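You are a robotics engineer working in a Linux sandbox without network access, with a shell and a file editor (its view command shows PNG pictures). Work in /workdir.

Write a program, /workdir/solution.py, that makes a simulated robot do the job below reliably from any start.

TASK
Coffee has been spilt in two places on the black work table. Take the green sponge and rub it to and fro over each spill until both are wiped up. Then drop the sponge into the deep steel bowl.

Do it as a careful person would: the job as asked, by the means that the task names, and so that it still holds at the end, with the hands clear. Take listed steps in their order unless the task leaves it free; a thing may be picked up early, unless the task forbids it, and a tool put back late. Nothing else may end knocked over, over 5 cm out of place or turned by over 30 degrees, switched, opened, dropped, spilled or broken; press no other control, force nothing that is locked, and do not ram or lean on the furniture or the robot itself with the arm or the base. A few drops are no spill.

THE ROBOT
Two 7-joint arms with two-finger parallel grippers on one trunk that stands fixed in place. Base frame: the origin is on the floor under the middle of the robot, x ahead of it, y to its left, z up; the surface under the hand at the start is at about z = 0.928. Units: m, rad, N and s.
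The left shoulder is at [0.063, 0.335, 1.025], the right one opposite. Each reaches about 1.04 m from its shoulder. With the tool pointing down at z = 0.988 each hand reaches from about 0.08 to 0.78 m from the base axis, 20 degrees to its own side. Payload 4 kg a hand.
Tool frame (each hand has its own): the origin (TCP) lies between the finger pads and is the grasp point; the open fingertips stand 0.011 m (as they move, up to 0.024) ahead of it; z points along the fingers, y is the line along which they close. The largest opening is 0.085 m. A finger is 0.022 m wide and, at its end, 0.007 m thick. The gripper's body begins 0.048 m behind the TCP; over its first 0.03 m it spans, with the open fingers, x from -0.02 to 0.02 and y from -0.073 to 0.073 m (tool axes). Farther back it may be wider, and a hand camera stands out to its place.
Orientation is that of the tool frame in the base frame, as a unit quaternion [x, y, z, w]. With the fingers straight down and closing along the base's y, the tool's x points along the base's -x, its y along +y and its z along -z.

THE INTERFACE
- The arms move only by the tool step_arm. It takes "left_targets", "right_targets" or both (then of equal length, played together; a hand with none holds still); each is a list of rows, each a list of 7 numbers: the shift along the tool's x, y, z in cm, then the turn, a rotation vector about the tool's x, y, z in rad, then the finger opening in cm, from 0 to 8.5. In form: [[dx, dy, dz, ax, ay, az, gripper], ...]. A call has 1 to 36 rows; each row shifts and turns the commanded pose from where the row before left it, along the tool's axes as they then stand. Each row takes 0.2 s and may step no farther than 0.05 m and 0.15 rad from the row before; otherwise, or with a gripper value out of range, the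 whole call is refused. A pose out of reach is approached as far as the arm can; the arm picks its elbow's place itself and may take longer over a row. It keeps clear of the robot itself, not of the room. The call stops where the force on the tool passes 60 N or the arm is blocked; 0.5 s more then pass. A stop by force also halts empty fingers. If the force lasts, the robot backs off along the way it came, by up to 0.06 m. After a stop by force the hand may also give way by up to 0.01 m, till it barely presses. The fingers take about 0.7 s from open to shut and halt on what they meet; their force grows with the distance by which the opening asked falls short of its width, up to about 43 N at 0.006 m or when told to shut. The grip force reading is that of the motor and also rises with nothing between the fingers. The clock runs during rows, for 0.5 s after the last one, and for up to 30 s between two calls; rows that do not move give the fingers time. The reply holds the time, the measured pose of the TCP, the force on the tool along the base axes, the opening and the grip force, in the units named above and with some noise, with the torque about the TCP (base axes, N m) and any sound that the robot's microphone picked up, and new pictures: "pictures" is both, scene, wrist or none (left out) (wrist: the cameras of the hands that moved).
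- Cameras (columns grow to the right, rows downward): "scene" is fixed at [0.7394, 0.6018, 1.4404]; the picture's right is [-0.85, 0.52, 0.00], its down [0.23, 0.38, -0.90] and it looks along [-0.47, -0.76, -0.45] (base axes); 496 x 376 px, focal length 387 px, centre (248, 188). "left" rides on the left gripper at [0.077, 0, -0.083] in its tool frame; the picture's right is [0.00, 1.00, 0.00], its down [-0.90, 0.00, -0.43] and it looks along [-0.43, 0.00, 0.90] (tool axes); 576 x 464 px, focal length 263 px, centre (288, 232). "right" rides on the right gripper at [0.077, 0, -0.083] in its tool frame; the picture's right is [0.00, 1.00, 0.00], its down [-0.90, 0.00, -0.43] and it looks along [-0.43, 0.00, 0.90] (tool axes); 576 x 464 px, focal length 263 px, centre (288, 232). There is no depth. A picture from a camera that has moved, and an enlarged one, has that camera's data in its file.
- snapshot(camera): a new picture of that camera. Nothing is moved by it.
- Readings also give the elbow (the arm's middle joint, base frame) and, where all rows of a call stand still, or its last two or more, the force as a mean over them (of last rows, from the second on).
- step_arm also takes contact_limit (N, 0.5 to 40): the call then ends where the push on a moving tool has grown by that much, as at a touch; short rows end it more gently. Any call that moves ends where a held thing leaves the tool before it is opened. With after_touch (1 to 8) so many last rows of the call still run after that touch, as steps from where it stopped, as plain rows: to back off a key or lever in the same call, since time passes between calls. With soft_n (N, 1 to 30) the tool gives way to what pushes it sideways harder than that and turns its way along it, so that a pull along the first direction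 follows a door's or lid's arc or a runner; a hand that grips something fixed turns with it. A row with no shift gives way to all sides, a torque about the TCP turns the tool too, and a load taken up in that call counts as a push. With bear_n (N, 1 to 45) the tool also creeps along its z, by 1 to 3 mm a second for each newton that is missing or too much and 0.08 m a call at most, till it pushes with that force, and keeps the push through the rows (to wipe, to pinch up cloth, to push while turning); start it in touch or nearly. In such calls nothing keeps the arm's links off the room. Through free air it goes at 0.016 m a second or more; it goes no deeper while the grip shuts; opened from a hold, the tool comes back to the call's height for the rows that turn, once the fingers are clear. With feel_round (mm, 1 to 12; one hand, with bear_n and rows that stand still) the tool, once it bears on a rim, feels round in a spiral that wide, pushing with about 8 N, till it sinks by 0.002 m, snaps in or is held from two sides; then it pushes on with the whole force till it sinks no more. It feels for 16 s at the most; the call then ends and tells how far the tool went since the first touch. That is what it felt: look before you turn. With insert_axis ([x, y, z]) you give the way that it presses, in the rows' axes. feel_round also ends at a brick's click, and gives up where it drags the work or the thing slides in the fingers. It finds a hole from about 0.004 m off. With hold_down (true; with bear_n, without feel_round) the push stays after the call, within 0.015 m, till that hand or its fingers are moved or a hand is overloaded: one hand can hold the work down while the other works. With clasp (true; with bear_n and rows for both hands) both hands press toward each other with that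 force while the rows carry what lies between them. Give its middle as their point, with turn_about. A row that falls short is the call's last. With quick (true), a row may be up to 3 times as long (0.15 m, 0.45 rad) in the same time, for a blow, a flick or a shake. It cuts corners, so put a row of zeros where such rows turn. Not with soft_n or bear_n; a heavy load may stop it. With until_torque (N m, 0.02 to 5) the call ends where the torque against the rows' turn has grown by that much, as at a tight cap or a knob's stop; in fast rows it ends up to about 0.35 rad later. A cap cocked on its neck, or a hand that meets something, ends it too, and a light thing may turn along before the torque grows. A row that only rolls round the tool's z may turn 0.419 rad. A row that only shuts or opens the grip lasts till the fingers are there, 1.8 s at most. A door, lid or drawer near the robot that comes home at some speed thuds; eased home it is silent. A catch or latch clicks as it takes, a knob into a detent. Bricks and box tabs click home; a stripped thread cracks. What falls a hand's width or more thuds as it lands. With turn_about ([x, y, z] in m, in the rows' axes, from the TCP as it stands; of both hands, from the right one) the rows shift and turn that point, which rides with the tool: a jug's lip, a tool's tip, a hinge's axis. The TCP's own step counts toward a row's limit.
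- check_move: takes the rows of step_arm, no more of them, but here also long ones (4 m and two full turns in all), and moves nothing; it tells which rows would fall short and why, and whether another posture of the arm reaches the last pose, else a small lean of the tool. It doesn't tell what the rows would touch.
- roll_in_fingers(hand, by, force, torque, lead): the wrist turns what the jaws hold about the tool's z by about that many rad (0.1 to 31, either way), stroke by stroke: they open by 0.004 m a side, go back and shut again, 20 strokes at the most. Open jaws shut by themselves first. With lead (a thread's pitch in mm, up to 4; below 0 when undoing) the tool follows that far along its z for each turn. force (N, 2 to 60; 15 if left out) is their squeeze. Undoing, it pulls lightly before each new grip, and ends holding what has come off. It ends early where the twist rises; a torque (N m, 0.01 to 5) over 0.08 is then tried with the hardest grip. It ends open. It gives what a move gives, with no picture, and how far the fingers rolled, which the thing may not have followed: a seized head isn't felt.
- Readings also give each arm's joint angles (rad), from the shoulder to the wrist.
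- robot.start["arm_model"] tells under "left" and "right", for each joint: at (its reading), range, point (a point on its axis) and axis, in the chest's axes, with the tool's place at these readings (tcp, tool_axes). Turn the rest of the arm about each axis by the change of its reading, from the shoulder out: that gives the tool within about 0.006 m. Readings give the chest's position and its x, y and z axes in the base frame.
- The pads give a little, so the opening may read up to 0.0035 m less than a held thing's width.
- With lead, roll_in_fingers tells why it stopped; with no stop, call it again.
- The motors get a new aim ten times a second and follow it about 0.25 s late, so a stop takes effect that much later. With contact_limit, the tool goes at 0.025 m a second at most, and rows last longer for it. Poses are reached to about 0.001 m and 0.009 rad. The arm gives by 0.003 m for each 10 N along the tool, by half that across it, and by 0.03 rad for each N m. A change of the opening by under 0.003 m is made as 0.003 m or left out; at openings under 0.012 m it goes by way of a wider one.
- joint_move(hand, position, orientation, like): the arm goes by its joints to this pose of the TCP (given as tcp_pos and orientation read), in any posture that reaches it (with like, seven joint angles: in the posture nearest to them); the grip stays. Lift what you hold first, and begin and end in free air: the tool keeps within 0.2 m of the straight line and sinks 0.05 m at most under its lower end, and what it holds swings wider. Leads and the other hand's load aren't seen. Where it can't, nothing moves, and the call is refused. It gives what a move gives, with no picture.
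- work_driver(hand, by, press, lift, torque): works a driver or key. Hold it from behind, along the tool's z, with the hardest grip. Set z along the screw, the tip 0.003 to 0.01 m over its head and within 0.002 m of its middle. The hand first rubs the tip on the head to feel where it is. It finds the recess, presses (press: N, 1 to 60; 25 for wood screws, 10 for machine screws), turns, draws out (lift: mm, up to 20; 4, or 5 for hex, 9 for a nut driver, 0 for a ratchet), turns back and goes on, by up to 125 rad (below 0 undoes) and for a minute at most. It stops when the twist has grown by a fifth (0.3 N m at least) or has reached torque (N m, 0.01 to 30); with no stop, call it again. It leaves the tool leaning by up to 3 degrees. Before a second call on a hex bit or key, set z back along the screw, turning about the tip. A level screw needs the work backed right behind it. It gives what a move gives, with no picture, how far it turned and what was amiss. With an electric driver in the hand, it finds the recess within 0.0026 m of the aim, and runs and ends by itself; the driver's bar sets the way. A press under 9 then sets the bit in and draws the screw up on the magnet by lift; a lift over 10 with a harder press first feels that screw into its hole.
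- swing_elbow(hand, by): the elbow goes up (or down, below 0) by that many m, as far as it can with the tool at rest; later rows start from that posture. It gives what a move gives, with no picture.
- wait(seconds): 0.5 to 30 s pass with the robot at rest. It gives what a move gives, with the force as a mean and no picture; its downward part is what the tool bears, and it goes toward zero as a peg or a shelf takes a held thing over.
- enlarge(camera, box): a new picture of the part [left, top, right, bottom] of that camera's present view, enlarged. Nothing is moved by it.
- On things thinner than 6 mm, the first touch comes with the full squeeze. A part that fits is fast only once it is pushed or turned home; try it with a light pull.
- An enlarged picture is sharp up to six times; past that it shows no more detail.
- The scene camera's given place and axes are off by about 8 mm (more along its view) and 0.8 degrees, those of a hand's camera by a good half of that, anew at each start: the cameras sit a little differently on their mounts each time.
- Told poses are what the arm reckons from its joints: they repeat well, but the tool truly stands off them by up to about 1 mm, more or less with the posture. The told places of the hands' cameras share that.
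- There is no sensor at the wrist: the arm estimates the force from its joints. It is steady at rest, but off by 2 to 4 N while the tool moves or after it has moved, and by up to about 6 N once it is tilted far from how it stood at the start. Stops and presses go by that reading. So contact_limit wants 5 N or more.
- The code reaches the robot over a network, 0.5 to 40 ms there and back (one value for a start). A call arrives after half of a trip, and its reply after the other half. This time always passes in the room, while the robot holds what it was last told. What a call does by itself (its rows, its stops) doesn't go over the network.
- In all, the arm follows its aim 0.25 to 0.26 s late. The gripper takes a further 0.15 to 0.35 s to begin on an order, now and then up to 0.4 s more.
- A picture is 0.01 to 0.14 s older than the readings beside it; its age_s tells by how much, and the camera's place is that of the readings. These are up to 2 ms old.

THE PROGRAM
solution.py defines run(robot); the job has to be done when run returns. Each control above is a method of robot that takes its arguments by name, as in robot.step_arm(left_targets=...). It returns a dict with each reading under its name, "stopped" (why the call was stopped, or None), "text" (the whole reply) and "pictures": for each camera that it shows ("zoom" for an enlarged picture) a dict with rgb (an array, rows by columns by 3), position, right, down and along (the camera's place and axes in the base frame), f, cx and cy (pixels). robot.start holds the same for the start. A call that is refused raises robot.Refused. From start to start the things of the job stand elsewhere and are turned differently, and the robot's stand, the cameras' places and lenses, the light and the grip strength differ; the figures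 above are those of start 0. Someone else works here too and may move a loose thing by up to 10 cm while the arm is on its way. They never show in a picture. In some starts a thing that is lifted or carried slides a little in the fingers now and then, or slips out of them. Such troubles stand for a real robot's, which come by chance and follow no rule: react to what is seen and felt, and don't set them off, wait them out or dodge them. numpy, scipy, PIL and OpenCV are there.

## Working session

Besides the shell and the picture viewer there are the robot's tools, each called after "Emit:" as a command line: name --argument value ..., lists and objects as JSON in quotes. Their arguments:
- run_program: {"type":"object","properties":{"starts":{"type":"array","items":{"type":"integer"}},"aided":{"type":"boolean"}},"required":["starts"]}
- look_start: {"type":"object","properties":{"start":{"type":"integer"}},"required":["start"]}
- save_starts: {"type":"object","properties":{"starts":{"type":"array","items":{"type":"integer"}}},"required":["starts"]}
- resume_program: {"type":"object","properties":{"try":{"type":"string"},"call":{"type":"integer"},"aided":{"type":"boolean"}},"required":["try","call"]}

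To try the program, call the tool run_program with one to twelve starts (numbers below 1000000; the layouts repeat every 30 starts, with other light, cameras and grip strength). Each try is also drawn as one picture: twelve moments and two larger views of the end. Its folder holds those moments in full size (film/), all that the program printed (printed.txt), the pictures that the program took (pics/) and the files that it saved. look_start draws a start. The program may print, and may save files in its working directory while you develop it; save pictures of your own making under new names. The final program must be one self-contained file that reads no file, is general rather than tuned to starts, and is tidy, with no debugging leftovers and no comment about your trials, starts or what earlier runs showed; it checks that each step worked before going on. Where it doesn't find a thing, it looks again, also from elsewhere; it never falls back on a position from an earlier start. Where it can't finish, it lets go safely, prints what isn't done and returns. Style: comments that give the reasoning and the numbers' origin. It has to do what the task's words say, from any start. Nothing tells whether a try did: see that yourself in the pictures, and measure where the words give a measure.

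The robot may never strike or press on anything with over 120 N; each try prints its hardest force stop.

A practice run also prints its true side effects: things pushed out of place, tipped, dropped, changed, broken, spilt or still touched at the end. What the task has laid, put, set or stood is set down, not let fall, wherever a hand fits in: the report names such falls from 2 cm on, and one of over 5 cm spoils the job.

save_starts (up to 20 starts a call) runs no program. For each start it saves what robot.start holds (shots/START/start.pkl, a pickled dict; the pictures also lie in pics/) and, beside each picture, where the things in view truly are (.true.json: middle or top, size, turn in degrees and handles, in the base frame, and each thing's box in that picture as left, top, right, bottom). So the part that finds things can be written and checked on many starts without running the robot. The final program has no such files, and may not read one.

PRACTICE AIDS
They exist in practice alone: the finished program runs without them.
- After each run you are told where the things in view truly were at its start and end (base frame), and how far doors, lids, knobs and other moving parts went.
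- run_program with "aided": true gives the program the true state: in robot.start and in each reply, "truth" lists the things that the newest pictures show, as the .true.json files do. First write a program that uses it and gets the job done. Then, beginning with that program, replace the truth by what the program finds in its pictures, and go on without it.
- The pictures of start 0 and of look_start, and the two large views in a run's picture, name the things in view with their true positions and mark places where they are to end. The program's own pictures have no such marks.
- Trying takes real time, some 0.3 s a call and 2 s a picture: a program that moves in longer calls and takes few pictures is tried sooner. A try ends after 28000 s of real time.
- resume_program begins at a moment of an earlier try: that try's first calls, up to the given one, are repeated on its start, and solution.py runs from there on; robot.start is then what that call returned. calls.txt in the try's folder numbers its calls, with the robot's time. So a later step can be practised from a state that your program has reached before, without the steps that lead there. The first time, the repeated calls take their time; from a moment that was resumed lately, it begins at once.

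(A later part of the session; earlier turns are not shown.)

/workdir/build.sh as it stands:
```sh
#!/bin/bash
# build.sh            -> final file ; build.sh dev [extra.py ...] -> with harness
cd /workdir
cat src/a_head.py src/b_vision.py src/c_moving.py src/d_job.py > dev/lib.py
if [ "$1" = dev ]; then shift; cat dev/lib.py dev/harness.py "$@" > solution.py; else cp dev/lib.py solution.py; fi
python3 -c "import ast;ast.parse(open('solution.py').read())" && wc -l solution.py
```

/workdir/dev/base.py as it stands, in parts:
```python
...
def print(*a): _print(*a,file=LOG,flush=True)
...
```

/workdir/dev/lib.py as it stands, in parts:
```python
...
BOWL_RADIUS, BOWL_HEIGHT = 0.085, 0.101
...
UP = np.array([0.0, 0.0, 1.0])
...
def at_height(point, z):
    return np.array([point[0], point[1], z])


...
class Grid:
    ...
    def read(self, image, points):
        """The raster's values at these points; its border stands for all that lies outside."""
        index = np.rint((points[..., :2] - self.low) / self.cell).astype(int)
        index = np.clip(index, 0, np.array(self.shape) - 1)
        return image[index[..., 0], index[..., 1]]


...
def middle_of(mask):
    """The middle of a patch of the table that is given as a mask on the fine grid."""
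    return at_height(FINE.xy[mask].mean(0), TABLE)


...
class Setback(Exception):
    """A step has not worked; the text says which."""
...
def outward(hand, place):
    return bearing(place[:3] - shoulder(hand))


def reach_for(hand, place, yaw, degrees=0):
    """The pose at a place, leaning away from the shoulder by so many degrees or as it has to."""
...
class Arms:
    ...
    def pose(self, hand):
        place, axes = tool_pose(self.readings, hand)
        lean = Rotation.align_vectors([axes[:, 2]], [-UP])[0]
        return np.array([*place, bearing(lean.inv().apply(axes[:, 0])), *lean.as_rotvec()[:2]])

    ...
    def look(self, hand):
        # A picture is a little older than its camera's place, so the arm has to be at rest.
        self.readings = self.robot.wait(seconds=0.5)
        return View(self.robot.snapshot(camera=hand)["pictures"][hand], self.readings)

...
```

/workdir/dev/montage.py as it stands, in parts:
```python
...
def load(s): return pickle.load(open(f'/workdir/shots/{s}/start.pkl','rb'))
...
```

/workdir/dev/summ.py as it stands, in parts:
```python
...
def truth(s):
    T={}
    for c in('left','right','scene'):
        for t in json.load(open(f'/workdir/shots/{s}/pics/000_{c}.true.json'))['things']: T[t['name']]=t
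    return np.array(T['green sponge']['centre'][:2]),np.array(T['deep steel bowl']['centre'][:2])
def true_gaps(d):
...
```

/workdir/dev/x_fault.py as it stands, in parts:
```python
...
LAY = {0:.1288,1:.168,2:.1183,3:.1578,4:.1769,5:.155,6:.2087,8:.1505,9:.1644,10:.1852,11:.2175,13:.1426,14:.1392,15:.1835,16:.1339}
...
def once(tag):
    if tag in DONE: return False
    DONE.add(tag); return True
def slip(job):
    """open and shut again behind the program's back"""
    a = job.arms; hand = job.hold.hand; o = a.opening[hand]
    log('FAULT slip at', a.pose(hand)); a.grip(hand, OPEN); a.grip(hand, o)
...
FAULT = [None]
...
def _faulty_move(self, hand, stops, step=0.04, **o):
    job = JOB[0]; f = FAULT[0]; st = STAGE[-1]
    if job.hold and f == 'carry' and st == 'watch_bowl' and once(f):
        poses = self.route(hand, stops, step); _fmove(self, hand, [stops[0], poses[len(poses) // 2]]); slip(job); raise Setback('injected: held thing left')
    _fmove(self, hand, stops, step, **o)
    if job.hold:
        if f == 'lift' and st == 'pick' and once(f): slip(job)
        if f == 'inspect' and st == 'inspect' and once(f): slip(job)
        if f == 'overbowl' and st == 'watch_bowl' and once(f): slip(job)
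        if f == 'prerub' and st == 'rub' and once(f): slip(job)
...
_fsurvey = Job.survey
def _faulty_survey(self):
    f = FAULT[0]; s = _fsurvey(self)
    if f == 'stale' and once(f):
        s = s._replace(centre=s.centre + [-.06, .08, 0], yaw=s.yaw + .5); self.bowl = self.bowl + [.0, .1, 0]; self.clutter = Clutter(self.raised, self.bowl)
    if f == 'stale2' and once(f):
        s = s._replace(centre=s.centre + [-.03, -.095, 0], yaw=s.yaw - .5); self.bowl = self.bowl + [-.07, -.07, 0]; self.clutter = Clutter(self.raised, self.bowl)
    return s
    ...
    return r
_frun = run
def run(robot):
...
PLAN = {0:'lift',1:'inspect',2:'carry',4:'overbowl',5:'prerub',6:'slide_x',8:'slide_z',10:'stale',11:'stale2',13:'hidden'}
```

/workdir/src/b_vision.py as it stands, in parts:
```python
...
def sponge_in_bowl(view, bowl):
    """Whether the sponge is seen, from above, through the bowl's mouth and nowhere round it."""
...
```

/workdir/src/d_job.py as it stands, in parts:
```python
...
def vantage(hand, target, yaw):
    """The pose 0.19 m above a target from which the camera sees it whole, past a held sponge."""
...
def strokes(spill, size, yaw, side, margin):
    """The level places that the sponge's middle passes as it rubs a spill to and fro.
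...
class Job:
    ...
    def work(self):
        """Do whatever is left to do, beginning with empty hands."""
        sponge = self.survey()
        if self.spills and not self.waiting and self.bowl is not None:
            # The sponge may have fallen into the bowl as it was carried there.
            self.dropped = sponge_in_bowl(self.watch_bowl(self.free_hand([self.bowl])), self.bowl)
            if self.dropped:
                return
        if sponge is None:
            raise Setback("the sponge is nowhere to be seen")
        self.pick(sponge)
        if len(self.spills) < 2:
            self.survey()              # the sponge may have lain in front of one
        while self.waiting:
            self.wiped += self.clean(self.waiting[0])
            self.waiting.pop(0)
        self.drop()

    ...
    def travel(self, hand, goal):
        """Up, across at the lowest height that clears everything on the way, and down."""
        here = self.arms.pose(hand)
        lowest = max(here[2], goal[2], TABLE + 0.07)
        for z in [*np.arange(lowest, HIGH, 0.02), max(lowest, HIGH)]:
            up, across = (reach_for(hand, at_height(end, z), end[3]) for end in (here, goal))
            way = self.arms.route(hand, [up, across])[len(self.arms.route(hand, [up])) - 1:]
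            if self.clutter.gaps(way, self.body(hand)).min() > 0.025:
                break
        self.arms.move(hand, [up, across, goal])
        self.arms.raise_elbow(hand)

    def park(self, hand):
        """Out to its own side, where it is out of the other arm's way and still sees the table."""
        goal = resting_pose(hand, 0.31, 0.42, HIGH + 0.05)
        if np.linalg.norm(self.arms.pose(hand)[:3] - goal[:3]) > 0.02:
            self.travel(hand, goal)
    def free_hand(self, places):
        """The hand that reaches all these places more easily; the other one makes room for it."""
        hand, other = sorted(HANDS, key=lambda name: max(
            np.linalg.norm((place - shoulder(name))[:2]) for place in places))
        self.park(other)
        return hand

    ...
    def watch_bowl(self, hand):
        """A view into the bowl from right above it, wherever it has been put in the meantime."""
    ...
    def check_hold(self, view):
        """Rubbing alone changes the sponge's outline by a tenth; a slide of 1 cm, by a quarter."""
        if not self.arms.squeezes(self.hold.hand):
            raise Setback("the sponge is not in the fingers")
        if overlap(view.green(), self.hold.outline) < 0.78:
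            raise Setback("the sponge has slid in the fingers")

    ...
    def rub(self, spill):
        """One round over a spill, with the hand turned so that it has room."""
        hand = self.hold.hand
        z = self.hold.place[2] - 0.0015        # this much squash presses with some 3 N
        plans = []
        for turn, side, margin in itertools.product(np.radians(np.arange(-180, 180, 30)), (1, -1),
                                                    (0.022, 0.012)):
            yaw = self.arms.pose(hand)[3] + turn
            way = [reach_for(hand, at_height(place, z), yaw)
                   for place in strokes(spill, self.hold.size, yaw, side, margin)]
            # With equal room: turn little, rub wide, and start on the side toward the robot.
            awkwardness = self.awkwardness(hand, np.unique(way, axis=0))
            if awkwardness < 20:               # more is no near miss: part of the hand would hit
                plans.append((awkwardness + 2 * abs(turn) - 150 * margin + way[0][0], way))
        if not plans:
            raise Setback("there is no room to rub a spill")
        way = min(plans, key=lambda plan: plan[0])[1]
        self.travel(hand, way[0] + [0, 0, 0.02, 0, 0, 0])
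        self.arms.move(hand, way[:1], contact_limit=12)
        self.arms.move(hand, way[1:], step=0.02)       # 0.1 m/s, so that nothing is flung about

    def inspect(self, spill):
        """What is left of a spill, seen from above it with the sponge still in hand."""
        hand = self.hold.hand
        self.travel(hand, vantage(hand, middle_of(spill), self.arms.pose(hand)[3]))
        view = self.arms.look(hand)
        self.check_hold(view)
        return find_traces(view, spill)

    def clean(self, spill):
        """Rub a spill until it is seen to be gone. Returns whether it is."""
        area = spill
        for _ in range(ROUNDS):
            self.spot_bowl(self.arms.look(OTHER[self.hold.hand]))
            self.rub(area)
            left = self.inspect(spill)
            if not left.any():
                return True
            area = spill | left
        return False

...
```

```bash
cd /workdir && python3 dev/summ.py 013 | cut -c1-260; grep -n -B8 -A12 "SETBACK in" runs/013_start40/log.txt | cut -c1-210 | grep -v "survey" | head -70
```

```text
30 | drops/tint 0.0/-0 0.0/3 | iou 0.92 | bowl .83 .82 .95 .95 .95 | yaw [99, 100, 101] z 0.975 F 5 | drop z 1.020 lean 0 | looks 10 ['watch_bowl injected: held thing left', 'drop injected: held thing left'] 
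      true gap/seen gap/crowding: drop 16/18/1.5 else 40/40/0.0 pick 17/26/0.5 rub 23/22/0.8
31 | drops/tint 0.0/-1 0.0/4 | iou 0.91 | bowl .86 .86 .91 .88 | yaw [99] z 0.976 F 4 | drop z 1.022 lean 10 | looks 5  
      true gap/seen gap/crowding: drop 16/17/1.0 else 40/40/0.0 pick 16/14/1.4 rub 17/16/0.8
38 | drops/tint 0.0/0 0.0/3 | iou 0.56 | bowl .91 .91 .90 .84 | yaw [99] z 0.975 F 5 | drop z 1.032 lean 21 | looks 12 ['pick the sponge is not in the fingers'] 
      true gap/seen gap/crowding: drop 18/19/0.4 else 32/29/0.2 pick 13/5/3.1 rub 12/5/2.4
40 | drops/tint 0.0/-0 0.0/-1 | iou 0.75 | bowl .66 .65 .65 .93 .91 | yaw [99, 100] z 0.976 F 4 | drop z 1.018 lean 0 | looks 14 ['pick the left hand was stopped: stopped in row 1 (left hand): the hel', 'inspect the sponge has slid in the fingers', 'clean the 
      true gap/seen gap/crowding: drop 15/18/1.5 else 17/8/7.7 pick 13/8/9.8 rub 11/9/3.0
41 | drops/tint 0.0/-0 0.0/2 | iou 0.77 | bowl .75 .75 .75 .92 .90 | yaw [99] z 0.976 F 5 | drop z 1.018 lean 2 | looks 10 ['inspect the sponge has slid in the fingers', 'clean the sponge has slid in the fingers'] 
      true gap/seen gap/crowding: drop 14/18/1.5 else 15/15/1.6 pick 6/9/2.5 rub 6/8/2.3
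43 | drops/tint 0.0/1 0.0/2 | iou 0.92 | bowl .88 .88 .90 .76 | yaw [99] z 0.975 F 5 | drop z 1.033 lean 20 | looks 6  
      true gap/seen gap/crowding: drop 20/21/0.4 else 40/40/0.0 pick 15/17/1.5 rub 15/17/0.9
62 | drops/tint 0.0/-3 0.0/0 | iou 0.92 | bowl .88 .90 .90 .83 | yaw [-150] z 0.975 F 4 | drop z 1.019 lean 9 | looks 5  
      true gap/seen gap/crowding: drop 14/18/1.4 else 18/24/0.3 pick 16/21/0.5 rub 20/22/1.0
95 | drops/tint 0.0/0 0.0/3 | iou 0.90 | bowl .86 .87 .89 .77 | yaw [99, 100] z 0.976 F 5 | drop z 1.028 lean 22 | looks 5  
      true gap/seen gap/crowding: drop 16/19/0.5 else 40/40/0.0 pick 17/14/1.7 rub 23/16/0.9
96 | drops/tint 0.0/-0 0.0/3 | iou 0.91 | bowl .56 .55 .92 .90 | yaw [99] z 0.976 F 5 | drop z 1.023 lean 0 | looks 6  
      true gap/seen gap/crowding: drop 16/21/1.0 else 40/40/0.0 pick 16/16/1.2 rub 18/17/0.9
124 | drops/tint 0.0/-0 0.0/-0 | iou 0.90 | bowl .82 .81 .92 .88 | yaw [100] z 0.977 F 6 | drop z 1.023 lean 6 | looks 6  
      true gap/seen gap/crowding: drop 16/18/1.0 else 40/40/0.0 pick 16/16/0.7 rub 22/17/0.4
19-pick 41.0 l 1 [ 0.5605  0.22    1.1881 -2.8931 -0.1288 -0.4162] F [1.6, 0.0, -0.3] w 0.0851 0.0 q [0.663, 1.33, -0.215, 1.248, 2.841]  
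20-pick 48.7 l 36 [ 0.6157  0.2024  1.188   1.5963 -0.0363 -0.1519] F [0.5, 1.0, -1.2] w 0.0851 0.0 q [1.206, 0.644, -0.799, 1.925, -1.51]  
21-pick 50.2 l 4 [ 0.617   0.2019  1.087   1.735  -0.0002  0.0028] F [-0.3, 1.4, 0.1] w 0.0851 0.0 q [1.211, 0.801, -0.794, 1.869, -1.574]  
22-ELBOW 2.4 [1.211, 0.801, -0.794, 1.869, -1.574] [0.356, 0.784, -0.222, 1.716, -1.845] [ 0.      0.0002  0.0005  0.      0.0002 -0.0028] None
23-pick 57.5 l 3 [ 0.6237  0.2025  1.0073  1.735  -0.0002  0.0028] F [-0.1, 0.6, -0.3] w 0.0851 0.0 q [0.351, 1.005, -0.222, 1.478, -1.819]  
24-pick 61.1 l 2 [ 0.6239  0.2043  0.9567  1.735  -0.0002  0.0028] F [1.8, 0.8, -1.0] w 0.0851 0.2 q [0.344, 1.124, -0.23, 1.339, -1.801]  
25-pick 63.5 l 1 [0.6241 0.2045 0.9582 1.735  0.     0.    ] F [1.6, 0.9, 0.4] w 0.0507 4.1 q [0.346, 1.121, -0.23, 1.34, -1.801]  
26-pick 65.9 l 1 [0.6237 0.2043 0.9965 1.7393 0.     0.    ] F [0.8, 1.3, 0.4] w 0.0492 0.1 q [0.353, 1.038, -0.223, 1.443, -1.817] stopped in row 1 (left hand): the held thing left the tool; the commanded pose
27:SETBACK in pick the left hand was stopped: stopped in row 1 (left hand): the held thing left the tool; the commanded pose is now the measured one
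28-pick cpu 0.3
29-withdraw 66.8 l 1 [0.6237 0.2043 0.9965 1.7393 0.     0.    ] F [0.9, 1.4, 0.4] w 0.0851 0.1 q [0.353, 1.038, -0.223, 1.443, -1.817]  
30-withdraw 74.6 l 36 [ 0.3197  0.412   1.2379 -2.1247  0.0309 -0.1088] F [0.9, -0.1, -1.1] w 0.0851 0.1 q [0.258, 1.382, 0.047, 1.796, 2.37]  
31-withdraw 75.5 l 2 [ 0.3091  0.4188  1.2379 -2.26    0.0317 -0.1001] F [2.2, 0.2, -0.8] w 0.0851 0.0 q [0.29, 1.391, 0.054, 1.808, 2.527]  
32-withdraw 76.2 r 1 [ 0.3098 -0.4192  1.2371  2.26   -0.0334 -0.1037] F [0.7, -0.2, 1.5] w 0.0851 0.0 q [0.297, 1.396, 0.059, 1.801, 2.52]  
--
67-rub 151.3 l 1 [ 0.3814  0.1995  0.9569  1.7478 -0.0015  0.0013] F [0.0, 1.0, 2.3] w 0.0503 5.2 q [0.291, 1.955, -0.07, 0.998, -2.049]  
68-rub 159.4 l 36 [ 0.4533  0.1716  0.9549  1.7449 -0.0018  0.0041] F [-1.7, 1.8, 2.5] w 0.0503 4.2 q [0.297, 1.723, -0.126, 1.072, -2.0]  
69-rub 167.1 l 36 [ 0.4469  0.2101  0.9549  1.7449 -0.002   0.0069] F [-2.3, 2.5, 3.3] w 0.0503 4.7 q [0.321, 1.78, -0.122, 1.054, -1.916]  
70-rub 174.9 l 36 [ 0.494   0.1788  0.9552  1.7478 -0.0028 -0.0002] F [2.1, 3.0, 1.3] w 0.0503 4.2 q [0.312, 1.607, -0.15, 1.114, -1.941]  
71-rub 181.6 l 31 [0.3803 0.2    0.9547 1.7493 0.     0.    ] F [1.4, 3.4, 2.4] w 0.0503 4.7 q [0.309, 1.963, -0.072, 0.991, -2.049]  
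72-rub cpu 1.2
73-inspect 183.9 l 9 [ 0.4757  0.1407  1.1174  1.7478 -0.0002  0.0028] F [-0.6, 0.9, -1.1] w 0.05 4.1 q [0.304, 1.213, -0.103, 1.597, -2.082]  
74-HOLD iou 0.751
75:SETBACK in inspect the sponge has slid in the fingers
76:SETBACK in clean the sponge has slid in the fingers
77-withdraw 187.5 l 10 [ 0.6292  0.2154  0.9969  1.7449  0.0031 -0.0026] F [1.3, 1.7, 0.4] w 0.05 4.0 q [0.319, 1.025, -0.201, 1.445, -1.817]  
78-withdraw 189.8 l 1 [ 0.629   0.2153  0.9574  1.7449 -0.0043  0.001 ] F [0.1, 1.4, 1.2] w 0.0503 4.5 q [0.311, 1.11, -0.213, 1.342, -1.803]  
79-withdraw 191.2 l 1 [ 0.629   0.2152  0.9574  1.7449 -0.0043  0.001 ] F [0.1, 1.5, -0.1] w 0.0851 0.1 q [0.311, 1.11, -0.213, 1.342, -1.803]  
80-withdraw 198.9 l 36 [ 0.3411  0.4007  1.2378 -1.8766  0.0235 -0.1168] F [0.6, 1.3, -0.8] w 0.0851 0.0 q [0.182, 1.351, 0.017, 1.782, 2.103]  
81-withdraw 200.2 l 4 [ 0.3103  0.4202  1.2381 -2.2645  0.0369 -0.0976] F [0.5, 0.8, -0.2] w 0.0851 0.0 q [0.251, 1.386, 0.051, 1.808, 2.545]  
82-withdraw 201.0 r 1 [ 0.3092 -0.4191  1.2365  2.2555 -0.0302 -0.0964] F [0.6, -1.0, -0.4] w 0.0851 0.1 q [0.234, 1.393, 0.04, 1.808, 2.543]  
```

View /workdir/runs/013_start40/film.png

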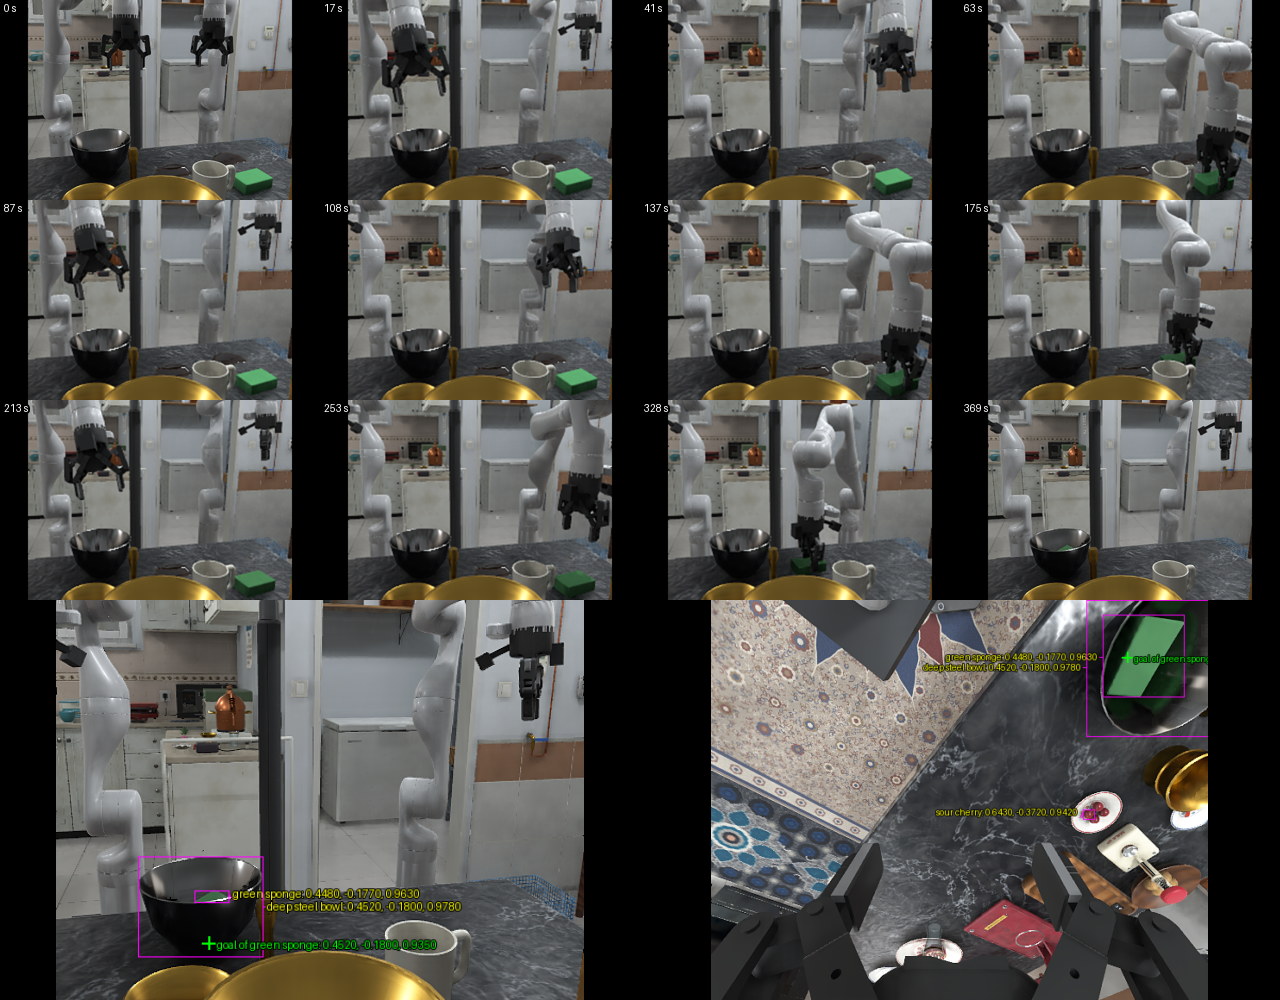

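```bash
cd /workdir && python3 - <<'E'
p='src/d_job.py'; s=open(p).read()
old=s[s.index("        if self.spills and not self.waiting and self.bowl is not None:"):s.index("        if sponge is None:\n            raise Setback(\"the sponge is nowhere")]
s=s.replace(old,'''        if self.bowl is not None and (
                sponge is None or np.linalg.norm((sponge.centre - self.bowl)[:2]) < BOWL_RADIUS):
            # It may have fallen into the bowl. Then all that can be done is to see what is clean.
            self.dropped = sponge_in_bowl(self.watch_bowl(self.free_hand([self.bowl])), self.bowl)
            if self.dropped:
                self.wiped += sum(not self.inspect(self.free_hand([middle_of(spill)]), spill).any()
                                  for spill in self.waiting)
                return
''')
s=s.replace('''    def inspect(self, spill):
        """What is left of a spill, seen from above it with the sponge still in hand."""
        hand = self.hold.hand
        self.travel(hand, vantage(hand, middle_of(spill), self.arms.pose(hand)[3]))
        view = self.arms.look(hand)
        self.check_hold(view)
''','''    def inspect(self, hand, spill):
        """What is left of a spill, as seen from right above it."""
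        self.travel(hand, vantage(hand, middle_of(spill), self.arms.pose(hand)[3]))
        view = self.arms.look(hand)
        if self.hold:
            self.check_hold(view)
''')
s=s.replace("left = self.inspect(spill)","left = self.inspect(self.hold.hand, spill)")
old=s[s.index("        z = self.hold.place[2] - 0.0015"):s.index("        if not plans:")]
s=s.replace(old,'''        here = self.arms.pose(hand)
        z = self.hold.place[2] - 0.0015        # this much squash presses with some 3 N
        plans = []
        for turn, side, margin in itertools.product(np.radians(np.arange(-180, 180, 30)), (1, -1),
                                                    (0.022, 0.012)):
            yaw = here[3] + turn
            way = [reach_for(hand, at_height(place, z), yaw)
                   for place in strokes(spill, self.hold.size, yaw, side, margin)]
            awkwardness = self.awkwardness(hand, np.unique(way, axis=0))
            # With equal room: turn little, rub wide, and don't carry the sponge over the coffee.
            detour = 2 * abs(turn) - 150 * margin + 4 * np.linalg.norm((way[0] - here)[:2])
            if awkwardness < 20:               # more is no near miss: part of the hand would hit
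                plans.append((awkwardness + detour, way))
''')
open(p,'w').write(s)

p='dev/x_fault.py'; s=open(p).read()
import json
L={}
for k in range(20):
    T={}
    for c in('left','right','scene'):
        for t in json.load(open(f'/workdir/shots/{k}/pics/000_{c}.true.json'))['things']: T[t['name']]=t
    L[k]=T['green sponge']['centre'][:2]+T['deep steel bowl']['centre'][:2]; print(k,L[k])
s=s.replace(s[s.index('LAY = '):s.index('DONE = ')],'LAY = '+repr(L)+'\n')
s=s.replace("    f = FAULT[0]; s = _fsurvey(self)\n","""    s = _fsurvey(self)
    if once('choose'):
        lay = min(LAY, key=lambda k: np.linalg.norm(np.array(LAY[k]) - [*s.centre[:2], *self.bowl[:2]])); FAULT[0] = PLAN.get(lay); print('fault', FAULT[0])
    f = FAULT[0]
""")
s=s[:s.index('_frun = run')]
s=s.replace("""        if f == 'overbowl'""","""        if f == 'inspect2' and st == 'inspect' and len(job.waiting) == 1 and once(f): slip(job)
        if f == 'earlybowl' and st == 'inspect' and len(job.waiting) == 1 and once(f):
            job.travel(hand, reach_for(hand, job.bowl + .09 * UP, outward(hand, job.bowl))); slip(job)
        if f == 'onspill' and st == 'pick' and once(f):
            job.travel(hand, reach_for(hand, middle_of(max(job.spills, key=lambda s: middle_of(s)[1])) + .07 * UP, self.pose(hand)[3])); slip(job)
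        if f == 'overbowl'""")
s+="PLAN = {1:'inspect',6:'inspect2',10:'inspect2',4:'overbowl',5:'prerub',8:'slide_z',11:'earlybowl',13:'onspill'}\n"
open(p,'w').write(s)
E
./build.sh dev dev/x_fault.py
```

```text
0 [0.62, 0.15, 0.411, -0.284]
1 [0.57, 0.2, 0.398, -0.285]
2 [0.57, 0.15, 0.356, -0.301]
3 [0.57, 0.2, 0.42, -0.301]
4 [0.62, 0.25, 0.437, -0.226]
5 [0.67, 0.2, 0.462, -0.317]
6 [0.62, 0.25, 0.452, -0.176]
7 [0.67, 0.15, 0.484, -0.303]
8 [0.57, 0.15, 0.398, -0.343]
9 [0.62, 0.15, 0.449, -0.256]
10 [0.62, 0.2, 0.452, -0.18]
11 [0.57, 0.25, 0.429, -0.211]
12 [0.62, 0.25, 0.411, -0.226]
13 [0.62, 0.2, 0.418, -0.332]
14 [0.67, 0.2, 0.525, -0.287]
15 [0.57, 0.2, 0.391, -0.214]
16 [0.62, 0.15, 0.46, -0.215]
17 [0.57, 0.2, 0.451, -0.398]
18 [0.62, 0.2, 0.461, -0.371]
19 [0.57, 0.2, 0.398, -0.237]
982 solution.py
```

Emit:
run_program --starts '[61,36,70,64,35,68,71,73]'

```text
start 61: the program ran to its end; ended at 290 s after 168 calls; force stops 0; side effects: none; picture: runs/014_start61/film.png
truly, at the start (base frame, m): green sponge middle [0.57, 0.2, 0.943]; deep steel bowl middle [0.398, -0.285, 0.978], turned -67.0 degrees; brass pestle middle [0.575, -0.115, 0.998], turned -90.0 degrees; brass mortar middle [0.64, -0.21, 0.964], turned -90.0 degrees; cream jug middle [0.622, 0.071, 0.978], turned 110.0 degrees; sour cherry middle [0.593, -0.349, 0.942], turned -90.0 degrees; dried lime middle [0.696, -0.087, 0.942], turned -90.0 degrees; front noodle roll middle [0.704, 0.3, 1.016], turned to 0.0 degrees (shut 0.0, open 360.0); sour cherry middle [0.616, -0.349, 0.942], turned -90.0 degrees; sour cherry middle [0.593, -0.372, 0.942], turned -90.0 degrees
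truly, at the end (base frame, m): green sponge middle [0.396, -0.286, 0.964]; deep steel bowl middle [0.398, -0.285, 0.978], turned -67.0 degrees; sour cherry middle [0.593, -0.372, 0.942], turned -90.0 degrees; sour cherry middle [0.593, -0.349, 0.942], turned -90.0 degrees; saucer middle [0.605, -0.36, 0.937], turned -90.0 degrees; sour cherry middle [0.616, -0.372, 0.942], turned -90.0 degrees; sour cherry middle [0.616, -0.349, 0.942], turned -90.0 degrees
truly, parts that move: front noodle roll turns from 0 (shut) to 360 (open) degrees: 0 at the start, 0 to 0 on the way, 0 at the end; noodle roller crank turns from 0 (shut) to 360 (open) degrees: 0 at the start, 0 to 0 on the way, 0 at the end; cherry stoner plunger slides from 0 (shut) to 22 (open) mm: -0 at the start, -0 to -0 on the way, -0 at the end; back noodle roll turns from 0 (shut) to 360 (open) degrees: 0 at the start, 0 to 0 on the way, 0 at the end; butter churn crank turns from 0 (shut) to 360 (open) degrees: 0 at the start, 0 to 0 on the way, 0 at the end; churn dasher turns from 0 (shut) to 360 (open) degrees: 0 at the start, 0 to 0 on the way, 0 at the end
fault inspect
Setback: the sponge is not in the fingers.
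Both spills are wiped up and the sponge is in the bowl.

start 36: the program ran to its end; ended at 290 s after 165 calls; force stops 0; side effects: none; picture: runs/014_start36/film.png
truly, at the start (base frame, m): green sponge middle [0.62, 0.25, 0.943]; deep steel bowl middle [0.452, -0.176, 0.978], turned 62.0 degrees; brass pestle middle [0.625, -0.065, 0.998], turned -90.0 degrees; cream jug middle [0.672, 0.121, 0.978], turned 110.0 degrees; brass mortar middle [0.69, -0.16, 0.964], turned -90.0 degrees
truly, at the end (base frame, m): green sponge middle [0.45, -0.173, 0.963]; deep steel bowl middle [0.452, -0.176, 0.978], turned 62.0 degrees
truly, parts that move: cherry stoner plunger slides from 0 (shut) to 22 (open) mm: -0 at the start, -0 to -0 on the way, -0 at the end; front noodle roll turns from 0 (shut) to 360 (open) degrees: 0 at the start, 0 to 0 on the way, 0 at the end; back noodle roll turns from 0 (shut) to 360 (open) degrees: 0 at the start, 0 to 0 on the way, 0 at the end; butter churn crank turns from 0 (shut) to 360 (open) degrees: 0 at the start, 0 to 0 on the way, 0 at the end; noodle roller crank turns from 0 (shut) to 360 (open) degrees: 0 at the start, 0 to 0 on the way, 0 at the end; churn dasher turns from 0 (shut) to 360 (open) degrees: 0 at the start, 0 to 0 on the way, 0 at the end
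fault inspect2
Setback: the sponge is not in the fingers.
Both spills are wiped up and the sponge is in the bowl.

start 70: the program ran to its end; ended at 559 s after 373 calls; force stops 0; side effects: none; picture: runs/014_start70/film.png
truly, at the start (base frame, m): green sponge middle [0.62, 0.2, 0.943]; deep steel bowl middle [0.452, -0.18, 0.978], turned 61.0 degrees; brass pestle middle [0.625, -0.115, 0.998], turned -90.0 degrees; cream jug middle [0.672, 0.071, 0.978], turned 110.0 degrees; brass mortar middle [0.69, -0.21, 0.964], turned -90.0 degrees
truly, at the end (base frame, m): green sponge middle [0.381, -0.264, 0.943]; deep steel bowl middle [0.446, -0.19, 0.978], turned 71.0 degrees; sour cherry middle [0.643, -0.372, 0.942], turned -90.0 degrees
truly, parts that move: cherry stoner plunger slides from 0 (shut) to 22 (open) mm: -0 at the start, -0 to -0 on the way, -0 at the end; front noodle roll turns from 0 (shut) to 360 (open) degrees: 0 at the start, 0 to 0 on the way, 0 at the end; back noodle roll turns from 0 (shut) to 360 (open) degrees: 0 at the start, 0 to 0 on the way, 0 at the end; noodle roller crank turns from 0 (shut) to 360 (open) degrees: 0 at the start, 0 to 0 on the way, 0 at the end; butter churn crank turns from 0 (shut) to 360 (open) degrees: 0 at the start, 0 to 0 on the way, 0 at the end; churn dasher turns from 0 (shut) to 360 (open) degrees: 0 at the start, 0 to 0 on the way, 0 at the end
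fault inspect2
Setback: the sponge is not in the fingers.
Setback: the sponge is not in the bowl.
Setback: the right hand was stopped: stopped in row 2 (right hand): the force on the tool changed by as much as was asked; the commanded pose now lies on the row's line, as far along as the tool got.
Setback: the right hand was stopped: stopped in row 2 (right hand): the force on the tool changed by as much as was asked; the commanded pose now lies on the row's line, as far along as the tool got.
Setback: the right hand was stopped: stopped in row 2 (right hand): the force on the tool changed by as much as was asked; the commanded pose now lies on the row's line, as far along as the tool got.
Setback: the right hand was stopped: stopped in row 2 (right hand): the force on the tool changed by as much as was asked; the commanded pose now lies on the row's line, as far along as the tool got.
Not done: the sponge is not in the bowl.

start 64: the program ran to its end; ended at 829 s after 695 calls; force stops 0; side effects: table sponge on the floor; picture: runs/014_start64/film.png
truly, at the start (base frame, m): green sponge middle [0.62, 0.25, 0.943]; deep steel bowl middle [0.437, -0.226, 0.978], turned 52.0 degrees; brass pestle middle [0.625, -0.065, 0.998], turned -90.0 degrees; cream jug middle [0.672, 0.121, 0.978], turned 110.0 degrees; brass mortar middle [0.69, -0.16, 0.964], turned -90.0 degrees
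truly, at the end (base frame, m): deep steel bowl middle [0.437, -0.226, 0.978], turned 52.0 degrees
truly, parts that move: cherry stoner plunger slides from 0 (shut) to 22 (open) mm: -0 at the start, -0 to -0 on the way, -0 at the end; front noodle roll turns from 0 (shut) to 360 (open) degrees: 0 at the start, 0 to 0 on the way, 0 at the end; back noodle roll turns from 0 (shut) to 360 (open) degrees: 0 at the start, 0 to 0 on the way, 0 at the end; noodle roller crank turns from 0 (shut) to 360 (open) degrees: 0 at the start, 0 to 0 on the way, 0 at the end; butter churn crank turns from 0 (shut) to 360 (open) degrees: 0 at the start, 0 to 0 on the way, 0 at the end; churn dasher turns from 0 (shut) to 360 (open) degrees: 0 at the start, 0 to 0 on the way, 0 at the end
fault overbowl
Setback: the sponge is not in the fingers.
Setback: the sponge is nowhere to be seen.
Setback: the sponge is nowhere to be seen.
Setback: the sponge is nowhere to be seen.
Setback: the sponge is nowhere to be seen.
Setback: the sponge is nowhere to be seen.
Not done: the sponge is not in the bowl.

start 35: the program ran to its end; ended at 171 s after 95 calls; force stops 0; side effects: none; picture: runs/014_start35/film.png
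truly, at the start (base frame, m): green sponge middle [0.67, 0.2, 0.943]; deep steel bowl middle [0.462, -0.317, 0.978], turned 23.0 degrees; brass pestle middle [0.675, -0.115, 0.998], turned -90.0 degrees
truly, at the end (base frame, m): green sponge middle [0.467, -0.323, 0.961]; deep steel bowl middle [0.462, -0.317, 0.978], turned 23.0 degrees
truly, parts that move: cherry stoner plunger slides from 0 (shut) to 22 (open) mm: -0 at the start, -0 to -0 on the way, -0 at the end; front noodle roll turns from 0 (shut) to 360 (open) degrees: 0 at the start, 0 to 0 on the way, 0 at the end; back noodle roll turns from 0 (shut) to 360 (open) degrees: 0 at the start, 0 to 0 on the way, 0 at the end; noodle roller crank turns from 0 (shut) to 360 (open) degrees: 0 at the start, 0 to 0 on the way, 0 at the end; butter churn crank turns from 0 (shut) to 360 (open) degrees: 0 at the start, 0 to 0 on the way, 0 at the end; churn dasher turns from 0 (shut) to 360 (open) degrees: 0 at the start, 0 to 0 on the way, 0 at the end
fault prerub
Both spills are wiped up and the sponge is in the bowl.

start 68: the program ran to its end; ended at 176 s after 97 calls; force stops 0; side effects: none; picture: runs/014_start68/film.png
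truly, at the start (base frame, m): green sponge middle [0.57, 0.15, 0.943]; deep steel bowl middle [0.398, -0.343, 0.978], turned 171.0 degrees; brass pestle middle [0.575, -0.165, 0.998], turned -90.0 degrees; cream jug middle [0.622, 0.021, 0.978], turned 110.0 degrees; brass mortar middle [0.64, -0.26, 0.964], turned -90.0 degrees; front noodle roll middle [0.704, 0.25, 1.016], turned to 0.0 degrees (shut 0.0, open 360.0); sour cherry middle [0.593, -0.399, 0.942], turned -90.0 degrees; back noodle roll middle [0.733, 0.25, 1.016], turned to 0.0 degrees (shut 0.0, open 360.0)
truly, at the end (base frame, m): green sponge middle [0.401, -0.35, 0.961]; deep steel bowl middle [0.399, -0.344, 0.978], turned 171.0 degrees; sour cherry middle [0.593, -0.422, 0.942], turned -90.0 degrees; sour cherry middle [0.593, -0.399, 0.942], turned -90.0 degrees; saucer middle [0.605, -0.41, 0.937], turned -90.0 degrees; sour cherry middle [0.616, -0.422, 0.942], turned -90.0 degrees; sour cherry middle [0.616, -0.399, 0.942], turned -90.0 degrees; brass pestle middle [0.575, -0.165, 0.998], turned -90.0 degrees; noodle roller crank middle [0.73, 0.388, 1.093], turned to 0.0 degrees (shut 0.0, open 360.0)
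truly, parts that move: front noodle roll turns from 0 (shut) to 360 (open) degrees: 0 at the start, 0 to 0 on the way, 0 at the end; back noodle roll turns from 0 (shut) to 360 (open) degrees: 0 at the start, 0 to 0 on the way, 0 at the end; noodle roller crank turns from 0 (shut) to 360 (open) degrees: 0 at the start, 0 to 0 on the way, 0 at the end; cherry stoner plunger slides from 0 (shut) to 22 (open) mm: -0 at the start, -0 to -0 on the way, -0 at the end; butter churn crank turns from 0 (shut) to 360 (open) degrees: 0 at the start, 0 to 0 on the way, 0 at the end; churn dasher turns from 0 (shut) to 360 (open) degrees: 0 at the start, 0 to 0 on the way, 0 at the end
fault slide_z
Both spills are wiped up and the sponge is in the bowl.

start 71: the program ran to its end; ended at 211 s after 132 calls; force stops 0; side effects: none; picture: runs/014_start71/film.png
truly, at the start (base frame, m): green sponge middle [0.57, 0.25, 0.943]; deep steel bowl middle [0.429, -0.211, 0.978], turned 66.0 degrees; brass pestle middle [0.575, -0.065, 0.998], turned -90.0 degrees; brass mortar middle [0.64, -0.16, 0.964], turned -90.0 degrees; cream jug middle [0.622, 0.121, 0.978], turned 110.0 degrees; sour cherry middle [0.593, -0.299, 0.942], turned -90.0 degrees; dried lime middle [0.696, -0.037, 0.942], turned -90.0 degrees; sour cherry middle [0.616, -0.299, 0.942], turned -90.0 degrees; sour cherry middle [0.593, -0.322, 0.942], turned -90.0 degrees; saucer middle [0.605, -0.31, 0.937], turned -90.0 degrees; sour cherry middle [0.616, -0.322, 0.942], turned -90.0 degrees
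truly, at the end (base frame, m): green sponge middle [0.431, -0.217, 0.961]; deep steel bowl middle [0.429, -0.211, 0.978], turned 66.0 degrees; sour cherry middle [0.593, -0.322, 0.942], turned -90.0 degrees; sour cherry middle [0.593, -0.299, 0.942], turned -90.0 degrees; saucer middle [0.605, -0.31, 0.937], turned -90.0 degrees; sour cherry middle [0.616, -0.322, 0.942], turned -90.0 degrees; sour cherry middle [0.616, -0.299, 0.942], turned -90.0 degrees; noodle roller crank middle [0.73, 0.488, 1.093], turned to 0.0 degrees (shut 0.0, open 360.0)
truly, parts that move: noodle roller crank turns from 0 (shut) to 360 (open) degrees: 0 at the start, 0 to 0 on the way, 0 at the end; cherry stoner plunger slides from 0 (shut) to 22 (open) mm: -0 at the start, -0 to -0 on the way, -0 at the end; front noodle roll turns from 0 (shut) to 360 (open) degrees: 0 at the start, 0 to 0 on the way, 0 at the end; back noodle roll turns from 0 (shut) to 360 (open) degrees: 0 at the start, 0 to 0 on the way, 0 at the end; butter churn crank turns from 0 (shut) to 360 (open) degrees: 0 at the start, 0 to 0 on the way, 0 at the end; churn dasher turns from 0 (shut) to 360 (open) degrees: 0 at the start, 0 to 0 on the way, 0 at the end
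fault earlybowl
Setback: the sponge is not in the fingers.
Both spills are wiped up and the sponge is in the bowl.

start 73: the program ran to its end; ended at 250 s after 156 calls; force stops 0; side effects: none; picture: runs/014_start73/film.png
truly, at the start (base frame, m): green sponge middle [0.62, 0.2, 0.943]; deep steel bowl middle [0.418, -0.332, 0.978], turned -13.0 degrees; brass pestle middle [0.625, -0.115, 0.998], turned -90.0 degrees; cream jug middle [0.672, 0.071, 0.978], turned 110.0 degrees; brass mortar middle [0.69, -0.21, 0.964], turned -90.0 degrees
truly, at the end (base frame, m): green sponge middle [0.419, -0.338, 0.96]; deep steel bowl middle [0.418, -0.332, 0.978], turned -13.0 degrees; sour cherry middle [0.643, -0.372, 0.942], turned -90.0 degrees
truly, parts that move: cherry stoner plunger slides from 0 (shut) to 22 (open) mm: -0 at the start, -0 to -0 on the way, -0 at the end; front noodle roll turns from 0 (shut) to 360 (open) degrees: 0 at the start, 0 to 0 on the way, 0 at the end; back noodle roll turns from 0 (shut) to 360 (open) degrees: 0 at the start, 0 to 0 on the way, 0 at the end; noodle roller crank turns from 0 (shut) to 360 (open) degrees: 0 at the start, 0 to 0 on the way, 0 at the end; butter churn crank turns from 0 (shut) to 360 (open) degrees: 0 at the start, 0 to 0 on the way, 0 at the end; churn dasher turns from 0 (shut) to 360 (open) degrees: 0 at the start, 0 to 0 on the way, 0 at the end
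fault onspill
Setback: the sponge is not in the fingers.
Both spills are wiped up and the sponge is in the bowl.
```

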